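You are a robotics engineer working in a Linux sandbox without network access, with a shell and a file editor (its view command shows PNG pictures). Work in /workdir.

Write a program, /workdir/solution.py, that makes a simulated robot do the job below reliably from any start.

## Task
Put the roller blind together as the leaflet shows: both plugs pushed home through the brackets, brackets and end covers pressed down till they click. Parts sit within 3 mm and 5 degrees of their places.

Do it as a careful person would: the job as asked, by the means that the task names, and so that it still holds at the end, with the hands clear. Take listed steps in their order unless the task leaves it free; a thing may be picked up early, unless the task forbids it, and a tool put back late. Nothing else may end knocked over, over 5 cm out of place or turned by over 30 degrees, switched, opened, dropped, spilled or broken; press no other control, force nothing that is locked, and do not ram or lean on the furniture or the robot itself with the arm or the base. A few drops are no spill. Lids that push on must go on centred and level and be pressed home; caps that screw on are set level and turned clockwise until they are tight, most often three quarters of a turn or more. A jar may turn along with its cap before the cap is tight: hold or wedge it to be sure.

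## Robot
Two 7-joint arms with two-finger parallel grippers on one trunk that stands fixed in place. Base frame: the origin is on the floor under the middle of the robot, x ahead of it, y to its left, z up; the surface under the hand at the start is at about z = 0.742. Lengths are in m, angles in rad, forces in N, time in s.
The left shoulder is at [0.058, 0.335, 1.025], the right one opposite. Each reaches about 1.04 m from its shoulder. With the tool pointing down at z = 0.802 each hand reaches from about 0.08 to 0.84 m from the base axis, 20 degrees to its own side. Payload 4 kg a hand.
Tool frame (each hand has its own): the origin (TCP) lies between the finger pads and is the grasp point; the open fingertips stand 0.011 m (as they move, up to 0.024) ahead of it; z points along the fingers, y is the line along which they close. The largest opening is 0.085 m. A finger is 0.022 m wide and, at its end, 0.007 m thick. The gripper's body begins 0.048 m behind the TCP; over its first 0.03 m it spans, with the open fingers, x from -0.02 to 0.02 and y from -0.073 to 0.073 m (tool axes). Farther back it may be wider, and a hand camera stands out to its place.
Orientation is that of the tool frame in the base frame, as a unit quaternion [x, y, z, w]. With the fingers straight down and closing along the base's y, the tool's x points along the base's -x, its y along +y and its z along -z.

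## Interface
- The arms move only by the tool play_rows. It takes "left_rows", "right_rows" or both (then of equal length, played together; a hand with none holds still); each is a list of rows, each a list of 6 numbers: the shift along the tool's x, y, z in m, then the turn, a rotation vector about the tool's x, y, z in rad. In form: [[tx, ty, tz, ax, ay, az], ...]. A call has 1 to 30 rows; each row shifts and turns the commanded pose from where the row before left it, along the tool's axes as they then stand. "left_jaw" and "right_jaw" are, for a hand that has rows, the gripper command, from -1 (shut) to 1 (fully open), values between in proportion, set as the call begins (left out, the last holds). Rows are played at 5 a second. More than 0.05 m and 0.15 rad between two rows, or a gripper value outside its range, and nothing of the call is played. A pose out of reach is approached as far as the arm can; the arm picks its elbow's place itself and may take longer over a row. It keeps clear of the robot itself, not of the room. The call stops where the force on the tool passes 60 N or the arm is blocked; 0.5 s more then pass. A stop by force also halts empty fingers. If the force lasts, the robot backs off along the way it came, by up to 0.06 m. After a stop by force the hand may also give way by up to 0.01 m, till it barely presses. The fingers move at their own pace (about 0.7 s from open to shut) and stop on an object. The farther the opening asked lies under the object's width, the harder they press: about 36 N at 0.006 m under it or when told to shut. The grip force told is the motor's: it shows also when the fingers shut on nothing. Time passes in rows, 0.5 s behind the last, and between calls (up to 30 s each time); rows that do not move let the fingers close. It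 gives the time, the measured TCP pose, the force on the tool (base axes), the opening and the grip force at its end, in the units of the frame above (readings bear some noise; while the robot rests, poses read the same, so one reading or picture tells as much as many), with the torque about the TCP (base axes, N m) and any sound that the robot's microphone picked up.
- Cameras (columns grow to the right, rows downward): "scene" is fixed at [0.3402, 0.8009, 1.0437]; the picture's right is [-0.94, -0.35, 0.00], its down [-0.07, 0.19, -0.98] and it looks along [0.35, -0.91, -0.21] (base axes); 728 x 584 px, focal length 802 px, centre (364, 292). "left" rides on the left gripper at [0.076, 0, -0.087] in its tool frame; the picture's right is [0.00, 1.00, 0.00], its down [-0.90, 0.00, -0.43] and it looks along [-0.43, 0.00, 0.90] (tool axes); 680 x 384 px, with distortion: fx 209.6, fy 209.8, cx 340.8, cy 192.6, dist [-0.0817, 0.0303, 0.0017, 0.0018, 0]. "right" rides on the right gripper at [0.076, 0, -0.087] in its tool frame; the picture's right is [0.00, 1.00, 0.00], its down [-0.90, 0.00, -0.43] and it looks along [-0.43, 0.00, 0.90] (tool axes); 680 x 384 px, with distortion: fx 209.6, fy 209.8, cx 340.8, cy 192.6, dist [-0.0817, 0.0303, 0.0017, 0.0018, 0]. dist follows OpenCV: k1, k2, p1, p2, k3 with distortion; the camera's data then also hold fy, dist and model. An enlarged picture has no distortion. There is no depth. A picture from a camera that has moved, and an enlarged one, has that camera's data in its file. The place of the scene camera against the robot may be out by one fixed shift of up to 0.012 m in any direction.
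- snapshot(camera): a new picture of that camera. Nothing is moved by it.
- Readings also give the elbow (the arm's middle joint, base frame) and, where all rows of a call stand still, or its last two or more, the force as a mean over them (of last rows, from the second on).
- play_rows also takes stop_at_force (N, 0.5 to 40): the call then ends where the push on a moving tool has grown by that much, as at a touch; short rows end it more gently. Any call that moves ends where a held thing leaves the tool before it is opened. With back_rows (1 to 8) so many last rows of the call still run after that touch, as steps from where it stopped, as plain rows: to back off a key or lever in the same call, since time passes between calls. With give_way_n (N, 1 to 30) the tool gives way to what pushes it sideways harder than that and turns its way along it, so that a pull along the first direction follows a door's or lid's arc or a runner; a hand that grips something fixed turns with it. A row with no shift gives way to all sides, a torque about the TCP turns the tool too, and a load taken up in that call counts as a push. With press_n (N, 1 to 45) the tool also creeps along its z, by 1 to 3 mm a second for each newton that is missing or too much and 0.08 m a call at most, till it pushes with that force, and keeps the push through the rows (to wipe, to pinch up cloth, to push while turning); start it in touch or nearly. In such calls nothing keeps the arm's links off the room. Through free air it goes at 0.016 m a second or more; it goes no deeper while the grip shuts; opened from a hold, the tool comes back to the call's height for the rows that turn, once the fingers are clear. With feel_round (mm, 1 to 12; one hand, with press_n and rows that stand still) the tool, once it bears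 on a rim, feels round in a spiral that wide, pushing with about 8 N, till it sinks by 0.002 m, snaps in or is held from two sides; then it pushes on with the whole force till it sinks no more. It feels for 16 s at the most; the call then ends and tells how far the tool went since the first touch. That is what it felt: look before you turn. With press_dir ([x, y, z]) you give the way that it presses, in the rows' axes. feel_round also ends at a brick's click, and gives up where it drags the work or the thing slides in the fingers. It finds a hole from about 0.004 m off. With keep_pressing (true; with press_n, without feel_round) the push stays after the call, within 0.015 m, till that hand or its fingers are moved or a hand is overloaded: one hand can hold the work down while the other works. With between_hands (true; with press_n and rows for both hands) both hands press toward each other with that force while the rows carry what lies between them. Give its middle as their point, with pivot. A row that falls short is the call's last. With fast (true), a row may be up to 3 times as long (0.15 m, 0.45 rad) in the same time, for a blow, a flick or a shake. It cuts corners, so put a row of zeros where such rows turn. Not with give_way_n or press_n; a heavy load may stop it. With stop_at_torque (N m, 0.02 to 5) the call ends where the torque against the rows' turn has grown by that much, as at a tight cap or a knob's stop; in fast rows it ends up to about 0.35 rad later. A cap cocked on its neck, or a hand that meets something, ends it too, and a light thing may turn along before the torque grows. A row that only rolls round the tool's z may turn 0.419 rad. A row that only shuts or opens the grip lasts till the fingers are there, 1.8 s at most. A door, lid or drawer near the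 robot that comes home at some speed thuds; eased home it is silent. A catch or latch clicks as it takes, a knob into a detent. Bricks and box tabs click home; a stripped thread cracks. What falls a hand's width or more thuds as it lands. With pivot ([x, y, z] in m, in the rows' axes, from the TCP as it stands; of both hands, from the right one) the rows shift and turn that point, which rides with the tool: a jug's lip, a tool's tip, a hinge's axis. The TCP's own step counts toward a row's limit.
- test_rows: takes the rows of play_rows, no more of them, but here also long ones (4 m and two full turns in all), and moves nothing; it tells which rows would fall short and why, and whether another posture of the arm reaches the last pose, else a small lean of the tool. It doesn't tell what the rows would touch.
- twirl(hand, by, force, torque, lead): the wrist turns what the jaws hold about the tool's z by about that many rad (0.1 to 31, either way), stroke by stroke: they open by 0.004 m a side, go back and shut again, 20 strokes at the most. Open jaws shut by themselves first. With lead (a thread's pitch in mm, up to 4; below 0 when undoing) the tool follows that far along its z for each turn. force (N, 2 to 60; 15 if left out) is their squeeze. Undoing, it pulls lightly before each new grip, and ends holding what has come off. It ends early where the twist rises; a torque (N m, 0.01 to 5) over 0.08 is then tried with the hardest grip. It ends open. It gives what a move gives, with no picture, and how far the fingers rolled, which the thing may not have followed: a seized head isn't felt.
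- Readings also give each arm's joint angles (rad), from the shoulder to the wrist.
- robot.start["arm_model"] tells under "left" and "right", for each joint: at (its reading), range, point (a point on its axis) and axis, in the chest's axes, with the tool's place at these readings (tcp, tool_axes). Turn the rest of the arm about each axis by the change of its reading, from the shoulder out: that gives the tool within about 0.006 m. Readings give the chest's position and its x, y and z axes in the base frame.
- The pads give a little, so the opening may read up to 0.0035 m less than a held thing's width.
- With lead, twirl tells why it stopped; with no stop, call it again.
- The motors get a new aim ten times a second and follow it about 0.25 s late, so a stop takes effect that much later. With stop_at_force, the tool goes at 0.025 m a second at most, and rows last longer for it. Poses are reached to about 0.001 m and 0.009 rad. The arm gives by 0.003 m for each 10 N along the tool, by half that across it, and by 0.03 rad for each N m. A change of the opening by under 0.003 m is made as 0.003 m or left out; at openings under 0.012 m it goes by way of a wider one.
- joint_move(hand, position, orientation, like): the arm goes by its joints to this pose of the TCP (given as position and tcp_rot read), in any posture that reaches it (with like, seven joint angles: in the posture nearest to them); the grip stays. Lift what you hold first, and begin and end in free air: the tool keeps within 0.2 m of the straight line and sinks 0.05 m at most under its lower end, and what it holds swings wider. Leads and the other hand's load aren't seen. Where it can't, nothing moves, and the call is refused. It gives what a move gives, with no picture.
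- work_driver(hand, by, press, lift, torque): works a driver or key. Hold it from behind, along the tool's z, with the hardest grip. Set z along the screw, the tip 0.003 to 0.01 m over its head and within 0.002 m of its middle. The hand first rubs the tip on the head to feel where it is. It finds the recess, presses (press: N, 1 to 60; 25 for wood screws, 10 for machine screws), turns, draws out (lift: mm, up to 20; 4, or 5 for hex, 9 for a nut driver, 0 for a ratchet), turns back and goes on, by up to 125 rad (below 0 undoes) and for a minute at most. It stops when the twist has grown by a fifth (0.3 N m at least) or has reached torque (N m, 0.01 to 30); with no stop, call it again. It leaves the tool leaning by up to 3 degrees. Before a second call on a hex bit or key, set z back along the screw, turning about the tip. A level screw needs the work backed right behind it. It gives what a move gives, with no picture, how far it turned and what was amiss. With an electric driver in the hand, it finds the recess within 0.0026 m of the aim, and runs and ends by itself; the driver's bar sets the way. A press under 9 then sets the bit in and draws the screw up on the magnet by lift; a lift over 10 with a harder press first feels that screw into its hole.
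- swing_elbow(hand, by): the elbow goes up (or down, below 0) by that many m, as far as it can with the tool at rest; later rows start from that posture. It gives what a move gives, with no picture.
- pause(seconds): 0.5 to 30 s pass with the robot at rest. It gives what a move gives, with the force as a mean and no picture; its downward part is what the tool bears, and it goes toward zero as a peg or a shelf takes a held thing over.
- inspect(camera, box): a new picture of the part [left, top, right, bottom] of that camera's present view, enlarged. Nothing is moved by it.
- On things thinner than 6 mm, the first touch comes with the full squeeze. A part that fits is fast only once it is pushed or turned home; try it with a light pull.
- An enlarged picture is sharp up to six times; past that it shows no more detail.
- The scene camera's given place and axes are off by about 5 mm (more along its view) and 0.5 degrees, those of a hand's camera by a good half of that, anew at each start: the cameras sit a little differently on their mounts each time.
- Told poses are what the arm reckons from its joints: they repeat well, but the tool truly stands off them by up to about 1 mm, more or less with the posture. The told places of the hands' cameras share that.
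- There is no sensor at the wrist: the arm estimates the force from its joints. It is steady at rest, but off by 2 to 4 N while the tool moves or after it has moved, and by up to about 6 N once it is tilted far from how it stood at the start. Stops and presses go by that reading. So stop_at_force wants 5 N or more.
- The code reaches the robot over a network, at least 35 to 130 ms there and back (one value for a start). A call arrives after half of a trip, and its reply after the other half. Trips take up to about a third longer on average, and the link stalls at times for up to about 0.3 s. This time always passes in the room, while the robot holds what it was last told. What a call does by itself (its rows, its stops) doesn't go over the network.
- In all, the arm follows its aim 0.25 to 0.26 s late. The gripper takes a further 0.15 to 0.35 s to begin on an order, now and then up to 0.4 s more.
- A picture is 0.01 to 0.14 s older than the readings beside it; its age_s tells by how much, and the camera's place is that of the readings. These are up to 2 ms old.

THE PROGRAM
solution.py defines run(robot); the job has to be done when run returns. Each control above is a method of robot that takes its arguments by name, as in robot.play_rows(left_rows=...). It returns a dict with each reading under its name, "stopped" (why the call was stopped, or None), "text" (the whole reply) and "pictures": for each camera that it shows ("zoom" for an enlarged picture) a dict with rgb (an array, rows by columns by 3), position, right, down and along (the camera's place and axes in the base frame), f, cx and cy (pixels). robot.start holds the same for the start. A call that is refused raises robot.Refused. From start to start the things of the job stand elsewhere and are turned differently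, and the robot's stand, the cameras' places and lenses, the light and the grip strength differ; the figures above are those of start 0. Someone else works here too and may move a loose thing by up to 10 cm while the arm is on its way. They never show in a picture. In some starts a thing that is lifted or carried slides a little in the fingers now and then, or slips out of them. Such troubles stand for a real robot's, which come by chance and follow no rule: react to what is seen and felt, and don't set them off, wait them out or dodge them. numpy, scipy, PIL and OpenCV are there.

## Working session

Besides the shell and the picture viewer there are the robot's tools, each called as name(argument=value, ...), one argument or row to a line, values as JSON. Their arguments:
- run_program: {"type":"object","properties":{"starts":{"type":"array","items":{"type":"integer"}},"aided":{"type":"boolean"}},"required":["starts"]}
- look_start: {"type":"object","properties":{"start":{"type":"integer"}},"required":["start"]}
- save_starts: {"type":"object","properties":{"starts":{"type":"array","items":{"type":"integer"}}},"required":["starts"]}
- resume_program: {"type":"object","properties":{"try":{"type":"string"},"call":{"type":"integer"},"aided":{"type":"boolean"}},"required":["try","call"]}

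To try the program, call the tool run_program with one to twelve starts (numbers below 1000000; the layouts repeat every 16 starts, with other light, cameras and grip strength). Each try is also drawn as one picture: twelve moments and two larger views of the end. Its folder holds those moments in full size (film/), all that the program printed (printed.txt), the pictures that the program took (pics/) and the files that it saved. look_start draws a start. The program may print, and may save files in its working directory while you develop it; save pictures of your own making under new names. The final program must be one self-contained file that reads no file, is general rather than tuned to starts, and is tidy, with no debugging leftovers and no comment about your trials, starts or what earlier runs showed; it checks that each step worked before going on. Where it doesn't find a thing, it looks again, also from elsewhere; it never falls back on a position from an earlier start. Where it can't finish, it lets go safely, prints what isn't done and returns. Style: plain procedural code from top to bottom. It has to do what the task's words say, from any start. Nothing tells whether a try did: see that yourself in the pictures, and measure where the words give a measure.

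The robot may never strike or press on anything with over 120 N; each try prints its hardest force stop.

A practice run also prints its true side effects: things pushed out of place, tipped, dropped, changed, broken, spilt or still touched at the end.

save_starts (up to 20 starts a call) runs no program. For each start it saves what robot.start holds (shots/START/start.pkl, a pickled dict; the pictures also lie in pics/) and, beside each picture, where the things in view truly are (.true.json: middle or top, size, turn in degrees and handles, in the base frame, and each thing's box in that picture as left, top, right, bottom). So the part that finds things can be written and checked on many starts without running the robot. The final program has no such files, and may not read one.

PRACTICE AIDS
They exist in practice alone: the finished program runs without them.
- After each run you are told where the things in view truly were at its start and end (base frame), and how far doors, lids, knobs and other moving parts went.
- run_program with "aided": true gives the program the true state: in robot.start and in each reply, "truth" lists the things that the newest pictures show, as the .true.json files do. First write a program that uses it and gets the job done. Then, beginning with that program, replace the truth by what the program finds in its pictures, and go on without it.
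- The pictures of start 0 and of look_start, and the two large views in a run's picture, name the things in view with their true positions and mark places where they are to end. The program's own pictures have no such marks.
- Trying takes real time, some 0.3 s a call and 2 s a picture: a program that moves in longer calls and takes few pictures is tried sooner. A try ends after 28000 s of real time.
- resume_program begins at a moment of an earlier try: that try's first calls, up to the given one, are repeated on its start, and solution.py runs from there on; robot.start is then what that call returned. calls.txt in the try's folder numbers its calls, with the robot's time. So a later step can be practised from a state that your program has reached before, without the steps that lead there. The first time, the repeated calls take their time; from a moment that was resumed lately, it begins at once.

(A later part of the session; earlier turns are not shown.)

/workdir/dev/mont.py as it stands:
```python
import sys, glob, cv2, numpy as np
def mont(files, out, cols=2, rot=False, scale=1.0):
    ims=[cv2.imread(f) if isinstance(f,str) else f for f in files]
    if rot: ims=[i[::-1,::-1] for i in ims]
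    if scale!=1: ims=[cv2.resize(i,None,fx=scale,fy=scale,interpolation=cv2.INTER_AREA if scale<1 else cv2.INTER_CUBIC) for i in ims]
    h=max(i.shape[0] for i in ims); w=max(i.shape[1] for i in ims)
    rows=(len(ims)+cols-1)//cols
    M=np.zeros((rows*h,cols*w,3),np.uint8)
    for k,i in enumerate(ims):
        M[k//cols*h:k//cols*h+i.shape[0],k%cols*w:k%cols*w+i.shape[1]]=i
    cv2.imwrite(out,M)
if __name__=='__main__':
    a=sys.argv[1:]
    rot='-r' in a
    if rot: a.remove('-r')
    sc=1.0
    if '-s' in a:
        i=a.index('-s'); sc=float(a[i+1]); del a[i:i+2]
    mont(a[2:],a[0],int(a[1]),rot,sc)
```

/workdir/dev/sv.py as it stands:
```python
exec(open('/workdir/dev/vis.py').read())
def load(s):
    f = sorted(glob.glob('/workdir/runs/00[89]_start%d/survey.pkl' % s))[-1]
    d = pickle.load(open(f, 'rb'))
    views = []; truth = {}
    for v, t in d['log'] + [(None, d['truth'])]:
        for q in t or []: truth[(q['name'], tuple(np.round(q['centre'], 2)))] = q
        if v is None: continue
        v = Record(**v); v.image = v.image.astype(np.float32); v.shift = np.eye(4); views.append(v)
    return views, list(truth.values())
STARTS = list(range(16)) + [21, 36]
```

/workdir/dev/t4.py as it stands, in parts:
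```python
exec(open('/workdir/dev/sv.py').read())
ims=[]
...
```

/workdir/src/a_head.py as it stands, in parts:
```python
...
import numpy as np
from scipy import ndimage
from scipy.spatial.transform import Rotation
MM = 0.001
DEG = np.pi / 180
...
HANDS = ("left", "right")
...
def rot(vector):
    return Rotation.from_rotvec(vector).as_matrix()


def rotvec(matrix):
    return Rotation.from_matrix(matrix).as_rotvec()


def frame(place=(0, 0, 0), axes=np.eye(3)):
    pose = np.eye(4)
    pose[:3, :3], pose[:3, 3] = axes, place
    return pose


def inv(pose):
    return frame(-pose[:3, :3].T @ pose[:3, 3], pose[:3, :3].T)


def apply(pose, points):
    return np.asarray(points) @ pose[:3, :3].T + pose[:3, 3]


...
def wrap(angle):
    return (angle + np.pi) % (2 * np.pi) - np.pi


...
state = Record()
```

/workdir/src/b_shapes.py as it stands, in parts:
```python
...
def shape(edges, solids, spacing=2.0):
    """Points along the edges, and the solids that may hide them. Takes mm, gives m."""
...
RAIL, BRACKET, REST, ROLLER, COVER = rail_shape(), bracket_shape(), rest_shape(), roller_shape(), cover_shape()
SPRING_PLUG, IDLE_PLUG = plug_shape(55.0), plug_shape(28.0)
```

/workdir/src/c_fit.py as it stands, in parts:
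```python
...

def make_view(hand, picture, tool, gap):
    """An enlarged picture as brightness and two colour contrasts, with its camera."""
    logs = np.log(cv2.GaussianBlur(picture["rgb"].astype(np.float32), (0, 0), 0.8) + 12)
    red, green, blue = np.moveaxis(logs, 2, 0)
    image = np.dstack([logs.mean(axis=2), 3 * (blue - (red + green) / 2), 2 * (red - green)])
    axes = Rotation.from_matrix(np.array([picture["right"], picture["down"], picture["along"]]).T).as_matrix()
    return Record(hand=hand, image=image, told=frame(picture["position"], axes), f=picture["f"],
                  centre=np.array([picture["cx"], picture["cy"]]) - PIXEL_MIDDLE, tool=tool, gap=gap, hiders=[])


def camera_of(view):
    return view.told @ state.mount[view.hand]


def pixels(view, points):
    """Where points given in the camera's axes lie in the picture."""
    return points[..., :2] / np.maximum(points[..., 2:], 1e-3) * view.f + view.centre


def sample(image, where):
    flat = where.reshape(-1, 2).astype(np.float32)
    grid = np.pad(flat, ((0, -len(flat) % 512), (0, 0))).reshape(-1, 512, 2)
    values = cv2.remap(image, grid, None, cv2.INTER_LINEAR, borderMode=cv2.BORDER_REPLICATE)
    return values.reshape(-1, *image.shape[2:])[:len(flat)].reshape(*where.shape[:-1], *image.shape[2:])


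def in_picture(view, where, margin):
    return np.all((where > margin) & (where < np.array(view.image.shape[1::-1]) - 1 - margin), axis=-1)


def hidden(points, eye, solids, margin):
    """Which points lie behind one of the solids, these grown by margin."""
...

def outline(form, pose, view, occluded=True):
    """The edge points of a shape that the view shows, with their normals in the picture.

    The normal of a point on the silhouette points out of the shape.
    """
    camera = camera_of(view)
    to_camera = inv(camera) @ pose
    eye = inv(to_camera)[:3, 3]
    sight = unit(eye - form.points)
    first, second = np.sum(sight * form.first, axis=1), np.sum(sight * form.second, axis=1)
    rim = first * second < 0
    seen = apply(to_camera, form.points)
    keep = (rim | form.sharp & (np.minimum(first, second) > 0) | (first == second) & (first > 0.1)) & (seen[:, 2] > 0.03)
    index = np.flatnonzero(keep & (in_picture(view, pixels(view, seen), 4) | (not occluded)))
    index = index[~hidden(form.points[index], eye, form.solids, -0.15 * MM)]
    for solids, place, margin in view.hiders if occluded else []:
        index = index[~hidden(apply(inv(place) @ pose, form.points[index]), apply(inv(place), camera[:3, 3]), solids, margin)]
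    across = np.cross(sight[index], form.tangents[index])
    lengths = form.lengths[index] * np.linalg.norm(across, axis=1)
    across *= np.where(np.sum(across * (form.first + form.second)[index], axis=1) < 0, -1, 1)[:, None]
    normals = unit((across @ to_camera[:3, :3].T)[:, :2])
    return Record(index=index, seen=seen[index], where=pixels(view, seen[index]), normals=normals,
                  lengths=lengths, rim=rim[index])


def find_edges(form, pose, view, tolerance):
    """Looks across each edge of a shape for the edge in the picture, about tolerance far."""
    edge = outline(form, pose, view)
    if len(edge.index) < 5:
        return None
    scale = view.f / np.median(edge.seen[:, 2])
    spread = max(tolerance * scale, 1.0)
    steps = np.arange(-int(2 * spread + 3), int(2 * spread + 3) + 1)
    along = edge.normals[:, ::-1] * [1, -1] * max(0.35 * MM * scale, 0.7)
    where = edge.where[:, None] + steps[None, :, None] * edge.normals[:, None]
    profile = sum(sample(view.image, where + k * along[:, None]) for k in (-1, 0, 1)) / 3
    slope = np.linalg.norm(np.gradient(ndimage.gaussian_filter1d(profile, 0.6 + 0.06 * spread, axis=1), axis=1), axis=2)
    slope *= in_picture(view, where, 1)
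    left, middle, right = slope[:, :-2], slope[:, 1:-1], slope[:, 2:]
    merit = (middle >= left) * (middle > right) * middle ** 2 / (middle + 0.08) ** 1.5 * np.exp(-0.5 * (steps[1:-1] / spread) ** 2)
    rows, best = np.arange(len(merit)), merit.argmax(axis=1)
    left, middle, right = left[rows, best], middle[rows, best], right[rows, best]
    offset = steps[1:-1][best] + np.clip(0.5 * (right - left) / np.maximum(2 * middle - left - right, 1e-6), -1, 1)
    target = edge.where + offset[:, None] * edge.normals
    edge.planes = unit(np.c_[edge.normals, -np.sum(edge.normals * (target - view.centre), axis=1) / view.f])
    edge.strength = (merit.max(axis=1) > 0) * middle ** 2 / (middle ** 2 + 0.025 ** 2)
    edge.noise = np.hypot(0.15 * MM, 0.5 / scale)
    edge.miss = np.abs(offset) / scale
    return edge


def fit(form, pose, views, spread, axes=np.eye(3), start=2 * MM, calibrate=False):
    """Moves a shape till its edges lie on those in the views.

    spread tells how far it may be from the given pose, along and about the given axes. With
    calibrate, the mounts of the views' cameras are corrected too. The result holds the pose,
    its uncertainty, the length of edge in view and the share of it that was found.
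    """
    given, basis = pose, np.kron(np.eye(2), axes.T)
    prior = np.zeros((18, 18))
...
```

View /workdir/dev/m.png

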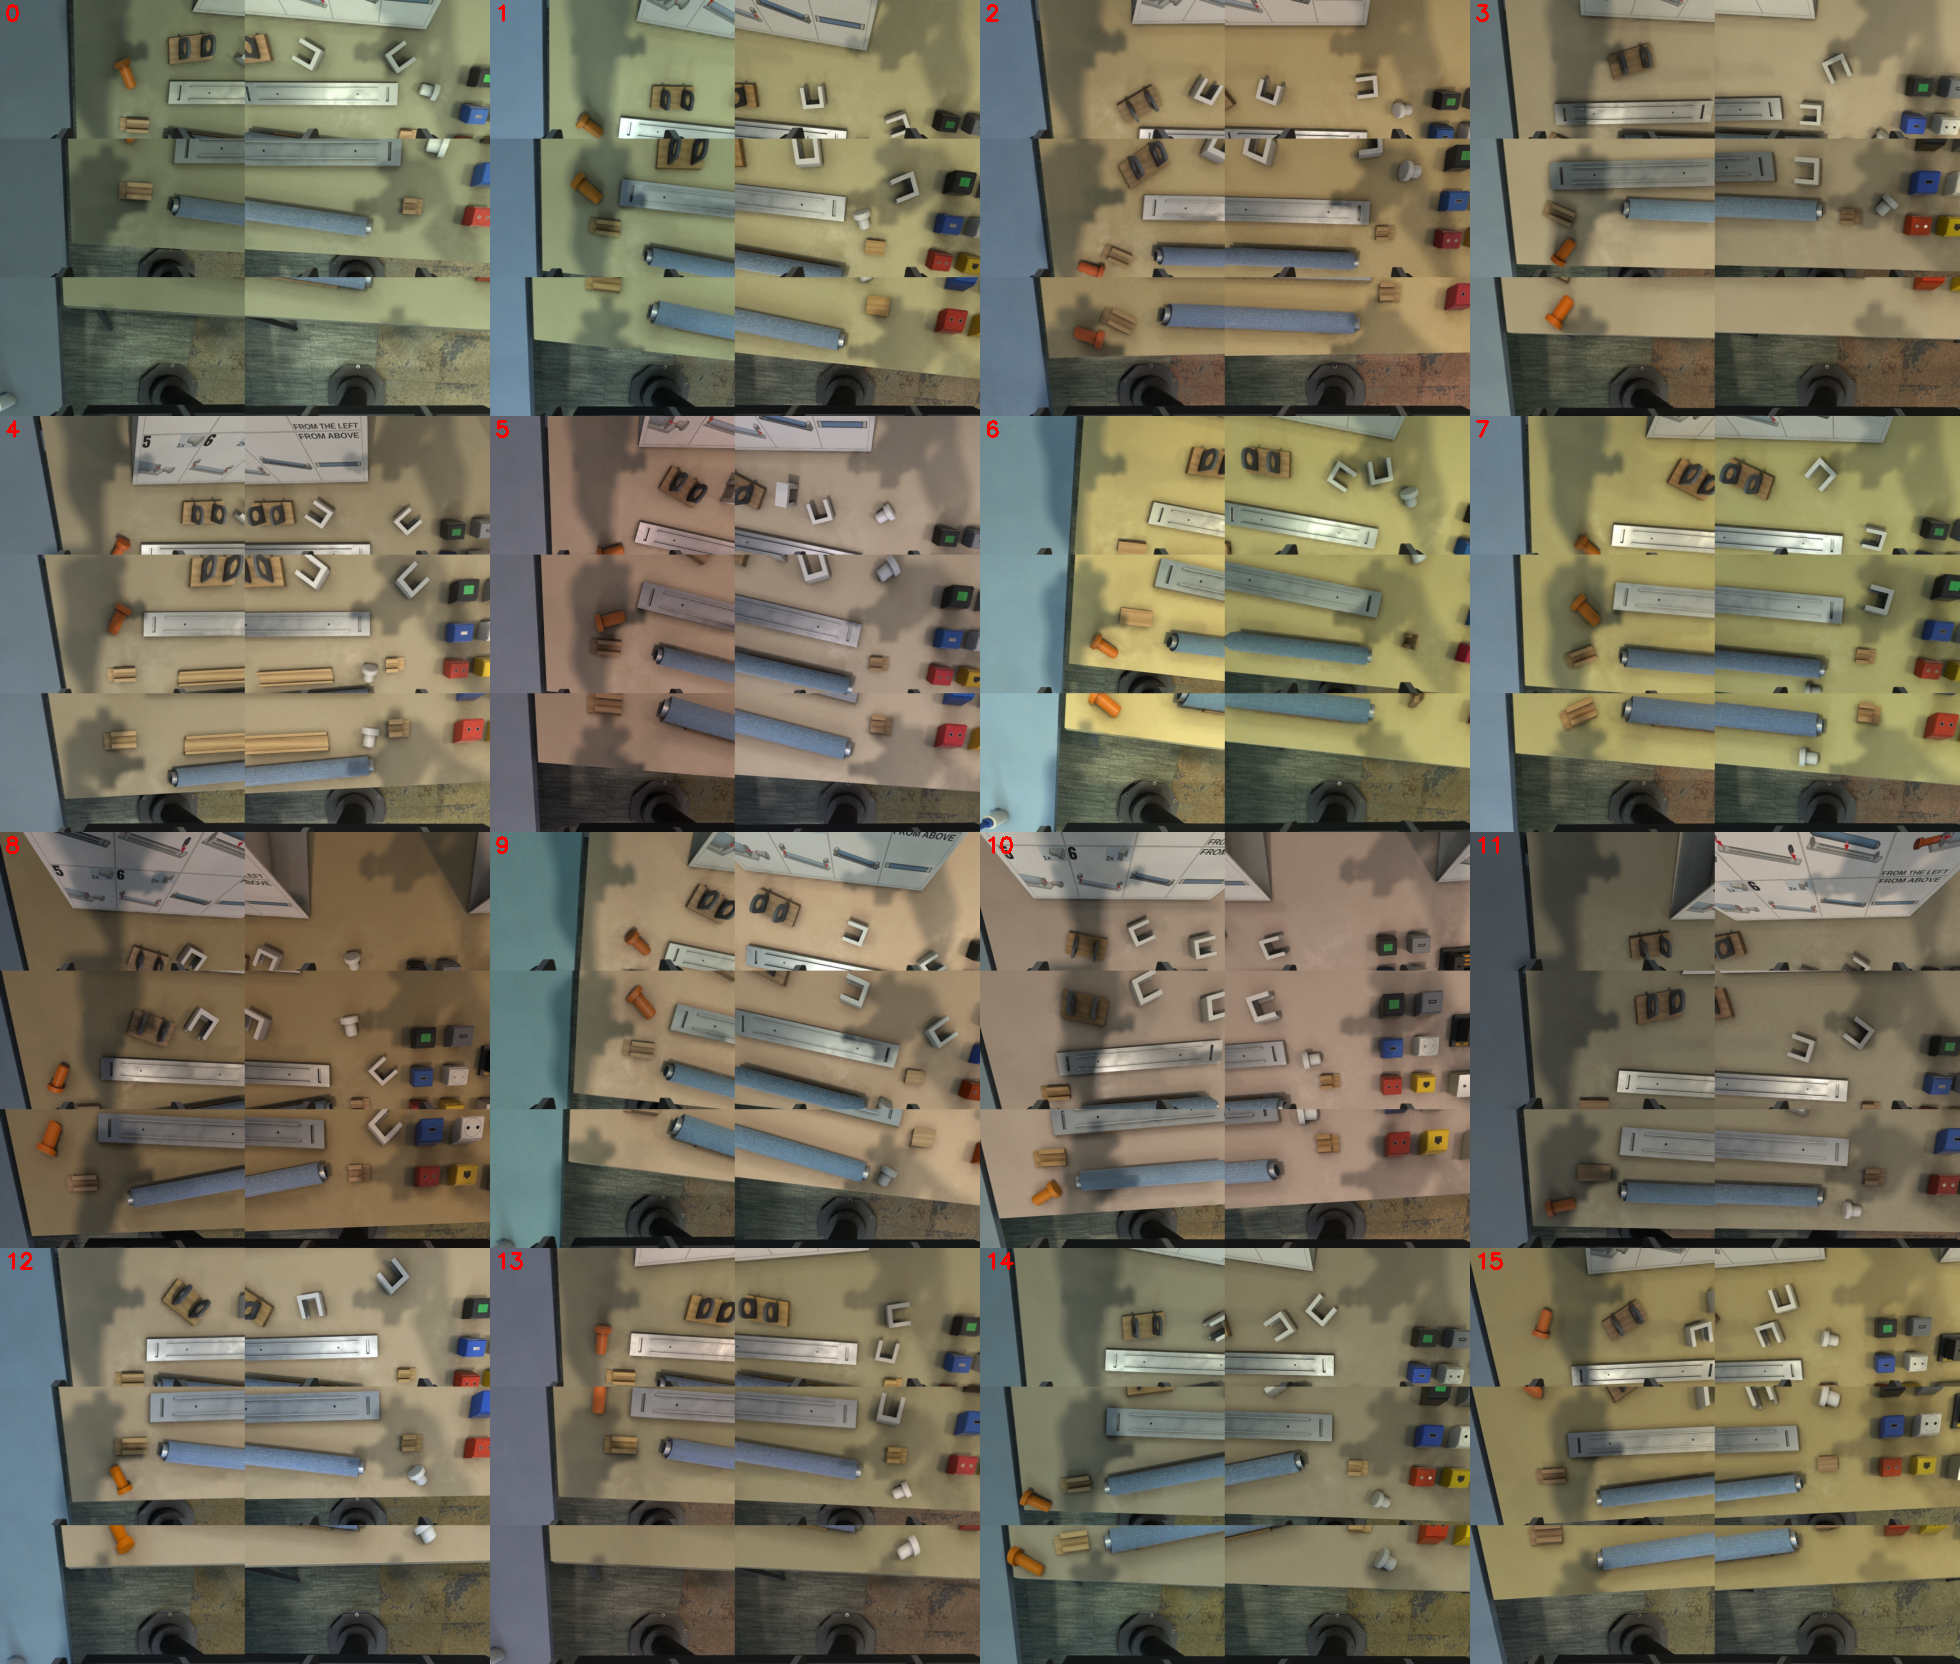

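```bash
cd /workdir; python3 dev/mont.py -s 0.5 dev/m.png 4 runs/003_start0/pics/0{04,05,06,07,08,09,10,11}_zoom.png; python3 dev/mont.py dev/m1.png 2 runs/003_start0/pics/0{04,05,06,07,08,09,10,11}_zoom.png
```

```text
(no output)
```

View /workdir/dev/m1.png

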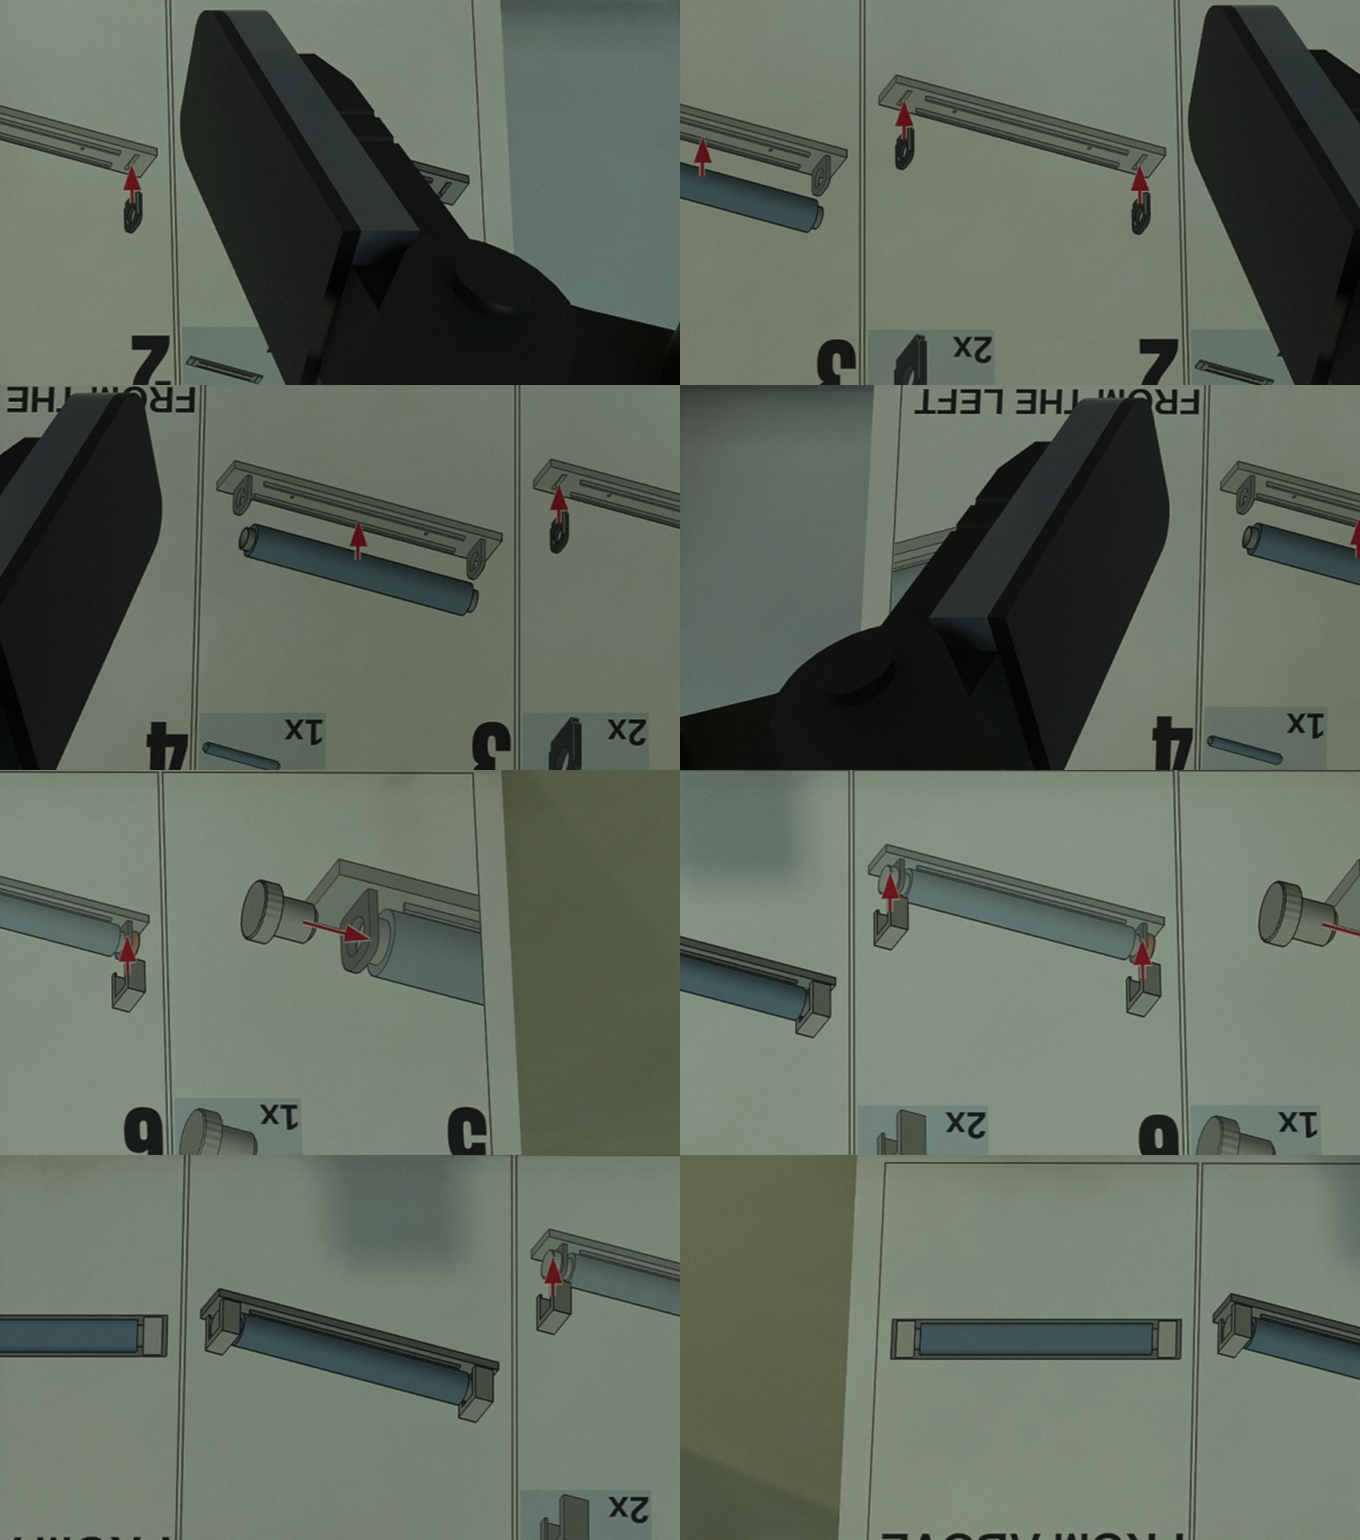

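```bash
cd /workdir; python3 - <<'EOF'
s=open('src/c_fit.py').read()
i=s.index('def fit(form')
s=s[:i]+'''def body(form, pose, spread, axes=np.eye(3)):
    """A shape that may lie spread far from a pose, along and about the given axes."""
    return Record(form=form, pose=pose, spread=np.array(spread), axes=axes)


def fit(bodies, views, start, calibrate=()):
    """Moves bodies till their edges lie on those in the views, looking about start far for them.

    The first view sets the frame, the others may shift a little against it. The cameras of the
    hands in calibrate get their mounts corrected too. Each body is given the length of its
    edges in view and the share of it that was found.
    """
    blocks = [(item.pose, np.kron(np.eye(2), item.axes), item.spread) for item in bodies]
    for view in views:
        view.shift = np.eye(4)
        slack = 1e-3 if view is views[0] else 1 if view.hand == views[0].hand else 3
        blocks.append((np.eye(4), np.eye(6), slack * np.repeat([0.5 * MM, 0.06 * DEG], 3)))
    blocks += [(np.eye(4), np.eye(6), np.repeat([3 * MM, 0.4 * DEG], 3)) for _ in calibrate]
    prior = linalg.block_diag(*[basis @ np.diag(spread ** -2) @ basis.T for _, basis, spread in blocks])
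    tolerances = [start * 0.6 ** k for k in range(12) if start * 0.6 ** k > 0.35 * MM] + [0.35 * MM] * 2
    for tolerance in tolerances:
        found = [(i, j, edge) for i, item in enumerate(bodies) for j, view in enumerate(views)
                 if (edge := find_edges(item, view, tolerance, [other for other in bodies if other is not item]))]
        for _ in range(3):
            poses = [item.pose for item in bodies] + [view.shift for view in views] + [state.mount[hand] for hand in calibrate]
            errors = [np.r_[now[:3, 3] - then[:3, 3], rotvec(now[:3, :3] @ then[:3, :3].T)] for now, (then, _, _) in zip(poses, blocks)]
            normal, pull = prior.copy(), prior @ np.concatenate(errors)
            for i, j, edge in found:
                camera, pose = camera_of(views[j]), bodies[i].pose
                arms = bodies[i].form.points[edge.index] @ pose[:3, :3].T
                seen = apply(inv(camera), arms + pose[:3, 3])
                miss = np.sum(seen * edge.planes, axis=1)
                planes = edge.planes @ camera[:3, :3].T
                rates = np.zeros((len(miss), len(blocks), 6))
                rates[:, i] = np.c_[planes, np.cross(arms, planes)]
                rates[:, len(bodies) + j] = -np.c_[edge.planes, np.cross(seen, edge.planes)]
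                if views[j].hand in calibrate:
                    rates[:, calibrate.index(views[j].hand) - len(calibrate)] = rates[:, len(bodies) + j]
                rates = rates.reshape(len(miss), -1)
                weights = edge.strength * edge.lengths / (8 * MM) / edge.noise ** 2
                weights /= (1 + (miss / max(0.8 * tolerance, 1.5 * edge.noise)) ** 2) ** 2
                normal += rates.T @ (rates * weights[:, None])
                pull += rates.T @ (weights * miss)
            steps = -np.linalg.solve(normal, pull).reshape(-1, 6)
            poses = [frame(pose[:3, 3] + step[:3], rot(step[3:]) @ pose[:3, :3]) for pose, step in zip(poses, steps)]
            for item in bodies:
                item.pose = poses.pop(0)
            for view in views:
                view.shift = poses.pop(0)
            state.mount.update(zip(calibrate, poses))
    for i, item in enumerate(bodies):
        edges = [edge for k, _, edge in found if k == i]
        matched = sum(np.sum(edge.lengths * edge.strength * np.exp(-0.5 * (edge.miss / (2 * edge.noise)) ** 2)) for edge in edges)
        item.length = sum(edge.lengths.sum() for edge in edges)
        item.share = matched / max(item.length, 0.03)
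        item.doubt = np.sqrt(np.diag(np.linalg.inv(normal)))[6 * i:6 * i + 6]
    return bodies[0]
'''
s=s.replace("tool=tool, gap=gap, hiders=[])","shift=np.eye(4), hiders=hiders)").replace("def make_view(hand, picture, tool, gap):","def make_view(hand, picture, hiders):")
s=s.replace("return view.told @ state.mount[view.hand]","return view.told @ state.mount[view.hand] @ view.shift")
s=s.replace('''def outline(form, pose, view, occluded=True):
    """The edge points of a shape that the view shows, with their normals in the picture.

    The normal of a point on the silhouette points out of the shape.
    """''','''def outline(form, pose, view, hiders=None):
    """The edge points of a shape that face the camera, with their normals in the picture.

    With hiders (solids, their pose, a margin), only those in the picture and not behind these.
    """''')
s=s.replace("(not occluded)","(hiders is None)").replace("in view.hiders if occluded else []:","in hiders or []:")
s=s.replace('''    across *= np.where(np.sum(across * (form.first + form.second)[index], axis=1) < 0, -1, 1)[:, None]
''','')
s=s.replace('''def find_edges(form, pose, view, tolerance):
    """Looks across each edge of a shape for the edge in the picture, about tolerance far."""
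    edge = outline(form, pose, view)''','''def find_edges(item, view, tolerance, others):
    """Looks across each edge of a body for the edge in the picture, about tolerance far."""
    edge = outline(item.form, item.pose, view, view.hiders + [(other.form.solids, other.pose, 0.3 * MM) for other in others])''')
open('src/c_fit.py','w').write(s)
s=open('src/a_head.py').read()
s=s.replace("from scipy import ndimage","from scipy import linalg, ndimage")
open('src/a_head.py','w').write(s)
EOF
cat > src/e_find.py <<'EOF'


# ---------------------------------------------------------------- finding things on the table

CELL = 0.004
MAP = np.stack(np.meshgrid(np.arange(0.1, 1.1, CELL), np.arange(-0.6, 0.8, CELL), indexing="ij"), axis=-1)
ON_TABLE = [8 * MM, 8 * MM, 1.5 * MM, 0.5 * DEG, 0.5 * DEG, 10 * DEG]


def add_edge_maps(view):
    """Gives a view the strength of its sharp edges, and that in each of eight directions."""
    across, down = (cv2.Sobel(view.image, cv2.CV_32F, *order, scale=1 / 8) for order in ((1, 0), (0, 1)))
    xx, yy, xy = (np.sum(a * b, axis=2) for a, b in ((across, across), (down, down), (across, down)))
    slope = np.sqrt(np.hypot(xx - yy, 2 * xy))
    sharp = np.maximum(slope - cv2.GaussianBlur(slope, (0, 0), 3), 0)
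    angle = np.arctan2(2 * xy, xx - yy) / 2
    view.sharp = sharp
    view.directed = np.array([sharp ** 2 / (sharp ** 2 + 0.025 ** 2) * np.cos(angle - k * np.pi / 8) ** 8 for k in range(8)])


def map_table(views):
    """Marks the cells of the table that are bare, and guesses how high things stand on the others."""
    points = np.dstack([MAP, np.full(MAP.shape[:2], state.table)])
    seen, busy = np.zeros((2, *MAP.shape[:2]), bool)
    for view in views:
        where = pixels(view, apply(inv(camera_of(view)), points))
        inside = in_picture(view, where, 3)
        for solids, place, _ in view.hiders:
            inside[inside] = ~hidden(apply(inv(place), points[inside]), apply(inv(place), camera_of(view)[:3, 3]), solids, 4 * MM)
        seen |= inside
        busy |= inside & (sample(cv2.dilate(cv2.blur(view.sharp, (3, 3)), np.ones((5, 5))), where) > 0.016)
    patches, _ = ndimage.label(ndimage.binary_erosion(seen & ~busy, iterations=2))
    bare = ndimage.binary_dilation(patches == np.bincount(patches[patches > 0]).argmax(), iterations=2)
    hull = cv2.convexHull(np.argwhere(bare)[:, ::-1].astype(np.int32))
    state.covered = cv2.fillConvexPoly(np.zeros(bare.shape, np.uint8), hull, 1).astype(bool) & ~bare
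    state.room = ndimage.distance_transform_edt(bare) * CELL
    state.depth = ndimage.distance_transform_edt(~bare) * CELL


def resting(rest, place, yaw):
    return frame((*place[:2], state.table), rot(yaw * Z)) @ rest


def candidates(kind, rest, turn, views, count):
    """The poses of a resting part that meet most edges in the views."""
    every = 1 if kind.radius < 0.1 else 3
    places = MAP[::every, ::every][ndimage.binary_dilation(state.covered, iterations=2)[::every, ::every]]
    yaws = np.linspace(0, turn, int(np.ceil(turn * kind.radius / (1.4 * every * CELL))), endpoint=False)
    matched, shown = np.zeros((2, len(yaws), len(places)))
    tiles = np.unique(np.floor(places / 0.16), axis=0, return_inverse=True)[1].ravel()
    for view in views:
        to_camera = inv(camera_of(view))
        size = int(every * CELL * view.f / 0.7) * 2 + 1
        directed = np.array([cv2.blur(cv2.dilate(plane, np.ones((size, size))), (3, 3)) for plane in view.directed])
        directed = np.pad(directed, ((0, 0), (1, 1), (1, 1)), constant_values=-1e-6)
        where = pixels(view, apply(to_camera, np.c_[places, np.full(len(places), state.table)]))
        near = in_picture(view, where, -0.7 * kind.radius * view.f / 0.35)
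        for tile in np.unique(tiles[near]):
            members = np.flatnonzero(near & (tiles == tile))
            middle = places[members].mean(axis=0)
            offsets = ((places[members] - middle) @ to_camera[:3, :2].T).astype(np.float32)
            for k, yaw in enumerate(yaws):
                edge = outline(kind.form, resting(rest, middle, yaw), view)
                weights = np.cumsum(edge.lengths * np.where(edge.rim, 1, 0.4) * np.hypot(0.5, 3 * (kind.radius > 0.1) * np.abs(kind.form.tangents[edge.index, 1])))
                picks = np.searchsorted(weights, (np.arange(48) + 0.5) / 48 * weights[-1])
                where = pixels(view, edge.seen[picks, None].astype(np.float32) + offsets) + 1.5
                column, row = np.moveaxis(np.clip(where, 0, np.array(directed.shape[:0:-1]) - 1).astype(int), 2, 0)
                direction = np.round(np.arctan2(*edge.normals[picks].T[::-1]) * 8 / np.pi).astype(int) % 8
                values = directed[direction[:, None], row, column]
                matched[k, members] += values.mean(axis=0)
                shown[k, members] += (values > -1e-7).mean(axis=0)
    scores, poses = matched / (shown + 0.15), []
    for _ in range(count):
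        k, j = np.unravel_index(scores.argmax(), scores.shape)
        poses.append((resting(rest, places[j], yaws[k]), scores[k, j]))
        scores[np.ix_(np.abs(wrap((yaws - yaws[k]) * 2 * np.pi / turn)) * turn / (2 * np.pi) < 0.5, np.linalg.norm(places - places[j], axis=1) < 0.015 * every)] = 0
    return poses
EOF
cat > src/d_kinds.py <<'EOF'


# ---------------------------------------------------------------- the parts

def lying(height, pitch=0.0, roll=0.0, middle=(0, 0, 0)):
    """The pose of a part on a table at z = 0: its origin height mm up, its middle over the z axis."""
    axes = rot(pitch * DEG * Y) @ rot(roll * DEG * X)
    return frame((height * Z - axes @ middle * [1, 1, 0]) * MM, axes)


FULL, HALF = 2 * np.pi, np.pi
KINDS = {
    "rail": Record(form=RAIL, radius=0.2, rests=[(lying(12), HALF)]),
    "bracket": Record(form=BRACKET, radius=0.025, rests=[(lying(13.8), FULL), (lying(3, 90, 0, 18 * Z), FULL), (lying(3, -90, 0, 18 * Z), FULL)]),
    "roller": Record(form=ROLLER, radius=0.17, rests=[(lying(26), HALF)]),
    "spring plug": Record(form=SPRING_PLUG, radius=0.035, rests=[(lying(19.4, 7.3, 0, 20 * X), FULL), (lying(12, -90), 0.1)]),
    "idle plug": Record(form=IDLE_PLUG, radius=0.025, rests=[(lying(18.9, 14.9, 0, 8 * X), FULL), (lying(12, -90), 0.1)]),
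    "cover": Record(form=COVER, radius=0.03, rests=[(lying(11.9, 90), FULL), (lying(25.5), HALF), (lying(25.5, 0, 90), FULL), (lying(25.5, 0, 180), HALF)]),
}
EOF
cat > dev/t5.py <<'EOF'
exec(open('/workdir/dev/sv.py').read())
import time
ims=[]
for s in STARTS[:16]:
    views,truth=load(s)
    state.table=0.742
    for v in views: add_edge_maps(v)
    t=time.time(); map_table(views)
    im=np.dstack([np.clip(state.room*2500,0,255),state.covered*120,np.clip(state.depth*1500,0,255)]).astype(np.uint8)[::-1,::-1].copy()
    cv2.putText(im,str(s),(5,20),0,.7,(255,255,255),2); ims.append(im)
print(time.time()-t)
mont(ims,'/workdir/dev/m.png',4,scale=1.2)
EOF
python3 dev/t5.py
```

```text
0.14601850509643555
```

View /workdir/dev/m.png

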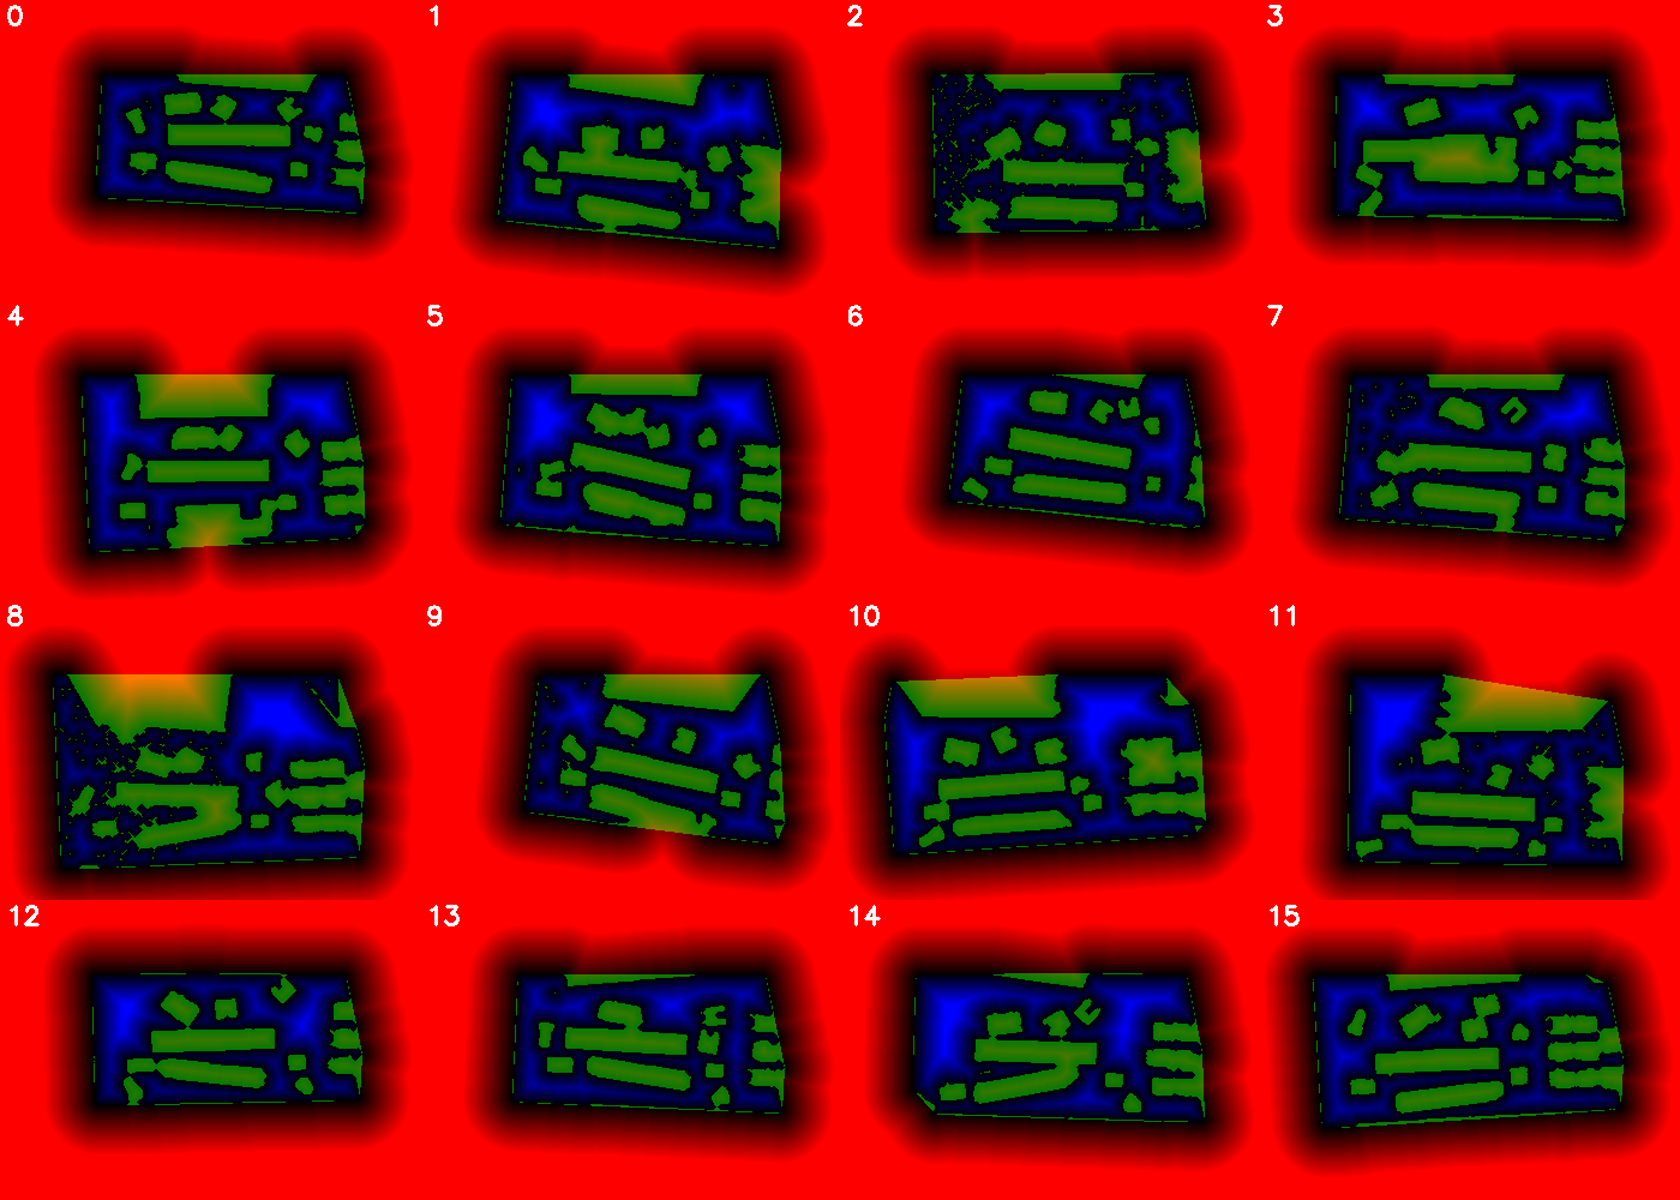

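```bash
cd /workdir; python3 - <<'EOF'
s=open('src/e_find.py').read()
s=s.replace('''    sharp = np.maximum(slope - cv2.GaussianBlur(slope, (0, 0), 3), 0)
    angle = np.arctan2(2 * xy, xx - yy) / 2
    view.sharp = sharp
''','''    sharp = np.maximum(slope - cv2.GaussianBlur(slope, (0, 0), 3), 0)
    angle = np.arctan2(2 * xy, xx - yy) / 2
    grain = cv2.medianBlur(np.clip(slope * 2000, 0, 255).astype(np.uint8), 61) / np.float32(2000)
    view.busy = cv2.dilate((cv2.blur(sharp, (3, 3)) > np.clip(1.8 * grain, 0.016, 0.04)).astype(np.float32), np.ones((5, 5)))
''')
s=s.replace("(sample(cv2.dilate(cv2.blur(view.sharp, (3, 3)), np.ones((5, 5))), where) > 0.016)","(sample(view.busy, where) > 0.5)")
s=s.replace('''    patches, _ = ndimage.label(ndimage.binary_erosion(seen & ~busy, iterations=2))
''','''    specks, _ = ndimage.label(busy, np.ones((3, 3)))
    busy &= np.bincount(specks.ravel())[specks] > 15
    patches, _ = ndimage.label(ndimage.binary_erosion(seen & ~busy, iterations=2))
''')
open('src/e_find.py','w').write(s)
EOF
cat > dev/t6.py <<'EOF'
exec(open('/workdir/dev/sv.py').read())
import time
names={'rail':'blind rail','bracket':'blind bracket','roller':'blind roller','cover':'end cover'}
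for s in map(int,sys.argv[1:]):
    views,truth=load(s); state.mount = {h: np.eye(4) for h in HANDS}
    T=[t for t in truth if t['name']=='blind rail'][0]
    state.table=0.742
    for v in views: add_edge_maps(v)
    map_table(views)
    t0=time.time(); k=KINDS['rail']
    c=candidates(k,*k.rests[0],views,5); t1=time.time()
    res=[(fit([body(RAIL,p,[.02,.02,.015,.001,.001,.1])],views,12*MM),sc) for p,sc in c]
    print(s,'rail %.1f %.1f'%(t1-t0,time.time()-t1),' '.join('%.2f/%.2f/%.0f'%(sc,b.share,1e3*np.linalg.norm(b.pose[:3,3]-T['centre']-.003*Z)) for b,sc in res))
    b=max(res,key=lambda r:r[0].share)[0]
    b=fit([body(RAIL,b.pose,[.02,.02,.015,.001,.001,.1])],views,3*MM,HANDS)
    state.table=b.pose[2,3]-.012; map_table(views)
    print('   table err %.1f'%(1e3*(state.table-T['foot_top_z'][0])), b.share.round(2))
    for name,k in list(KINDS.items())[1:]:
      for rest,turn in k.rests[:2 if name=='cover' else 1]:
        t0=time.time(); c=candidates(k,rest,turn,views,6); t1=time.time()
        P=np.array([t['centre'] for t in truth if t['name']==names.get(name,name)])
        res=[(fit([body(k.form,p,np.array(ON_TABLE)*[1,1,2,1,1,1])],views,(4 if k.radius<.1 else 10)*MM),sc) for p,sc in c]
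        mid=(k.form.points.max(0)+k.form.points.min(0))/2
        print('   %-11s %.1f %.1f'%(name,t1-t0,time.time()-t1),' '.join('%.2f/%.2f/%.0f'%(sc,b.share,1e3*np.linalg.norm(apply(b.pose,mid)-P,axis=1).min()) for b,sc in res))
EOF
(python3 dev/t6.py 0 8 > /tmp/a.txt 2>&1 & python3 dev/t6.py 5 2 > /tmp/b.txt 2>&1; wait); cat /tmp/a.txt /tmp/b.txt
```

```text
0 rail 3.4 0.8 0.87/0.77/4 0.59/0.26/389 0.59/0.38/457 0.59/0.30/487 0.59/0.28/531
   table err -3.8 0.77
   bracket     3.0 0.3 0.70/0.69/70 0.69/0.41/140 0.68/0.68/71 0.68/0.68/73 0.68/0.68/92 0.68/0.68/78
   roller      4.6 0.7 0.80/0.91/6 0.59/0.34/314 0.59/0.51/153 0.58/0.30/498 0.58/0.36/533 0.57/0.70/346
   spring plug 5.7 0.3 0.66/0.77/7 0.59/0.50/122 0.52/0.43/121 0.52/0.52/453 0.52/0.74/575 0.49/0.53/523
   idle plug   3.5 0.3 0.80/0.83/5 0.58/0.51/121 0.52/0.55/588 0.51/0.46/188 0.50/0.49/686 0.50/0.62/205
   cover       5.1 0.4 0.76/0.89/6 0.69/0.90/7 0.58/0.56/207 0.56/0.63/6 0.53/0.52/240 0.53/0.50/205
   cover       2.5 0.3 0.67/0.51/294 0.64/0.54/153 0.57/0.61/298 0.56/0.48/81 0.56/0.58/324 0.53/0.72/317
8 rail 3.2 0.8 0.86/0.74/3 0.63/0.60/125 0.63/0.42/337 0.61/0.60/257 0.61/0.44/616
   table err -2.6 0.74
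   bracket     3.6 0.3 0.72/0.74/205 0.70/0.72/200 0.68/0.65/7 0.68/0.71/6 0.68/0.71/194 0.66/0.66/193
   roller      4.4 0.7 0.78/0.91/3 0.65/0.76/165 0.65/0.41/539 0.64/0.62/324 0.63/0.67/120 0.62/0.69/143
   spring plug 5.7 0.3 0.85/0.65/9 0.55/0.55/574 0.54/0.62/116 0.53/0.68/905 0.50/0.70/428 0.50/0.46/426
   idle plug   3.5 0.3 0.70/0.80/3 0.62/0.54/588 0.50/0.62/358 0.50/0.51/526 0.49/0.45/209 0.49/0.52/174
   cover       5.0 0.5 0.80/0.92/5 0.68/0.88/1 0.64/0.76/5 0.63/0.75/5 0.62/0.74/5 0.58/0.74/391
   cover       2.6 0.3 0.54/0.50/124 0.52/0.48/196 0.51/0.62/353 0.51/0.44/128 0.51/0.58/215 0.49/0.53/153
5 rail 3.1 1.0 0.83/0.70/6 0.69/0.48/322 0.61/0.41/458 0.60/0.23/310 0.59/0.37/421
   table err 0.4 0.67
   bracket     3.3 0.3 0.65/0.61/9 0.65/0.69/9 0.64/0.51/192 0.64/0.53/196 0.63/0.75/237 0.62/0.58/7
   roller      4.6 0.7 0.79/0.92/8 0.66/0.54/195 0.65/0.39/132 0.64/0.50/201 0.62/0.55/148 0.61/0.53/387
   spring plug 5.8 0.3 0.81/0.81/9 0.54/0.59/66 0.54/0.66/506 0.53/0.53/312 0.51/0.46/10 0.51/0.52/541
   idle plug   3.9 0.3 0.60/0.80/5 0.60/0.55/344 0.57/0.58/538 0.52/0.50/164 0.51/0.40/321 0.51/0.59/351
   cover       5.4 0.4 0.72/0.91/4 0.58/0.70/4 0.55/0.73/4 0.55/0.69/4 0.53/0.55/166 0.53/0.53/458
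   cover       2.9 0.5 0.67/0.60/318 0.62/0.83/7 0.55/0.66/357 0.54/0.74/168 0.52/0.48/431 0.51/0.46/193
2 rail 3.4 0.6 0.75/0.71/6 0.69/0.34/524 0.68/0.39/493 0.68/0.51/313 0.67/0.60/503
   table err 3.3 0.76
   bracket     3.4 0.3 0.65/0.66/6 0.65/0.31/595 0.64/0.76/3 0.64/0.54/420 0.63/0.49/367 0.63/0.50/367
   roller      4.5 0.7 0.74/0.91/4 0.69/0.57/174 0.68/0.64/343 0.68/0.42/124 0.67/0.41/312 0.64/0.29/485
   spring plug 6.2 0.4 0.80/0.74/3 0.51/0.50/672 0.51/0.38/203 0.49/0.51/796 0.48/0.44/2 0.48/0.42/590
   idle plug   3.6 0.3 0.71/0.81/6 0.58/0.52/654 0.54/0.40/123 0.52/0.45/224 0.50/0.48/186 0.49/0.47/165
   cover       5.3 0.5 0.81/0.90/4 0.72/0.86/4 0.60/0.71/4 0.59/0.69/4 0.59/0.69/4 0.58/0.71/5
   cover       2.8 0.4 0.69/0.54/149 0.58/0.54/407 0.51/0.57/399 0.50/0.57/426 0.49/0.57/445 0.49/0.47/152
```

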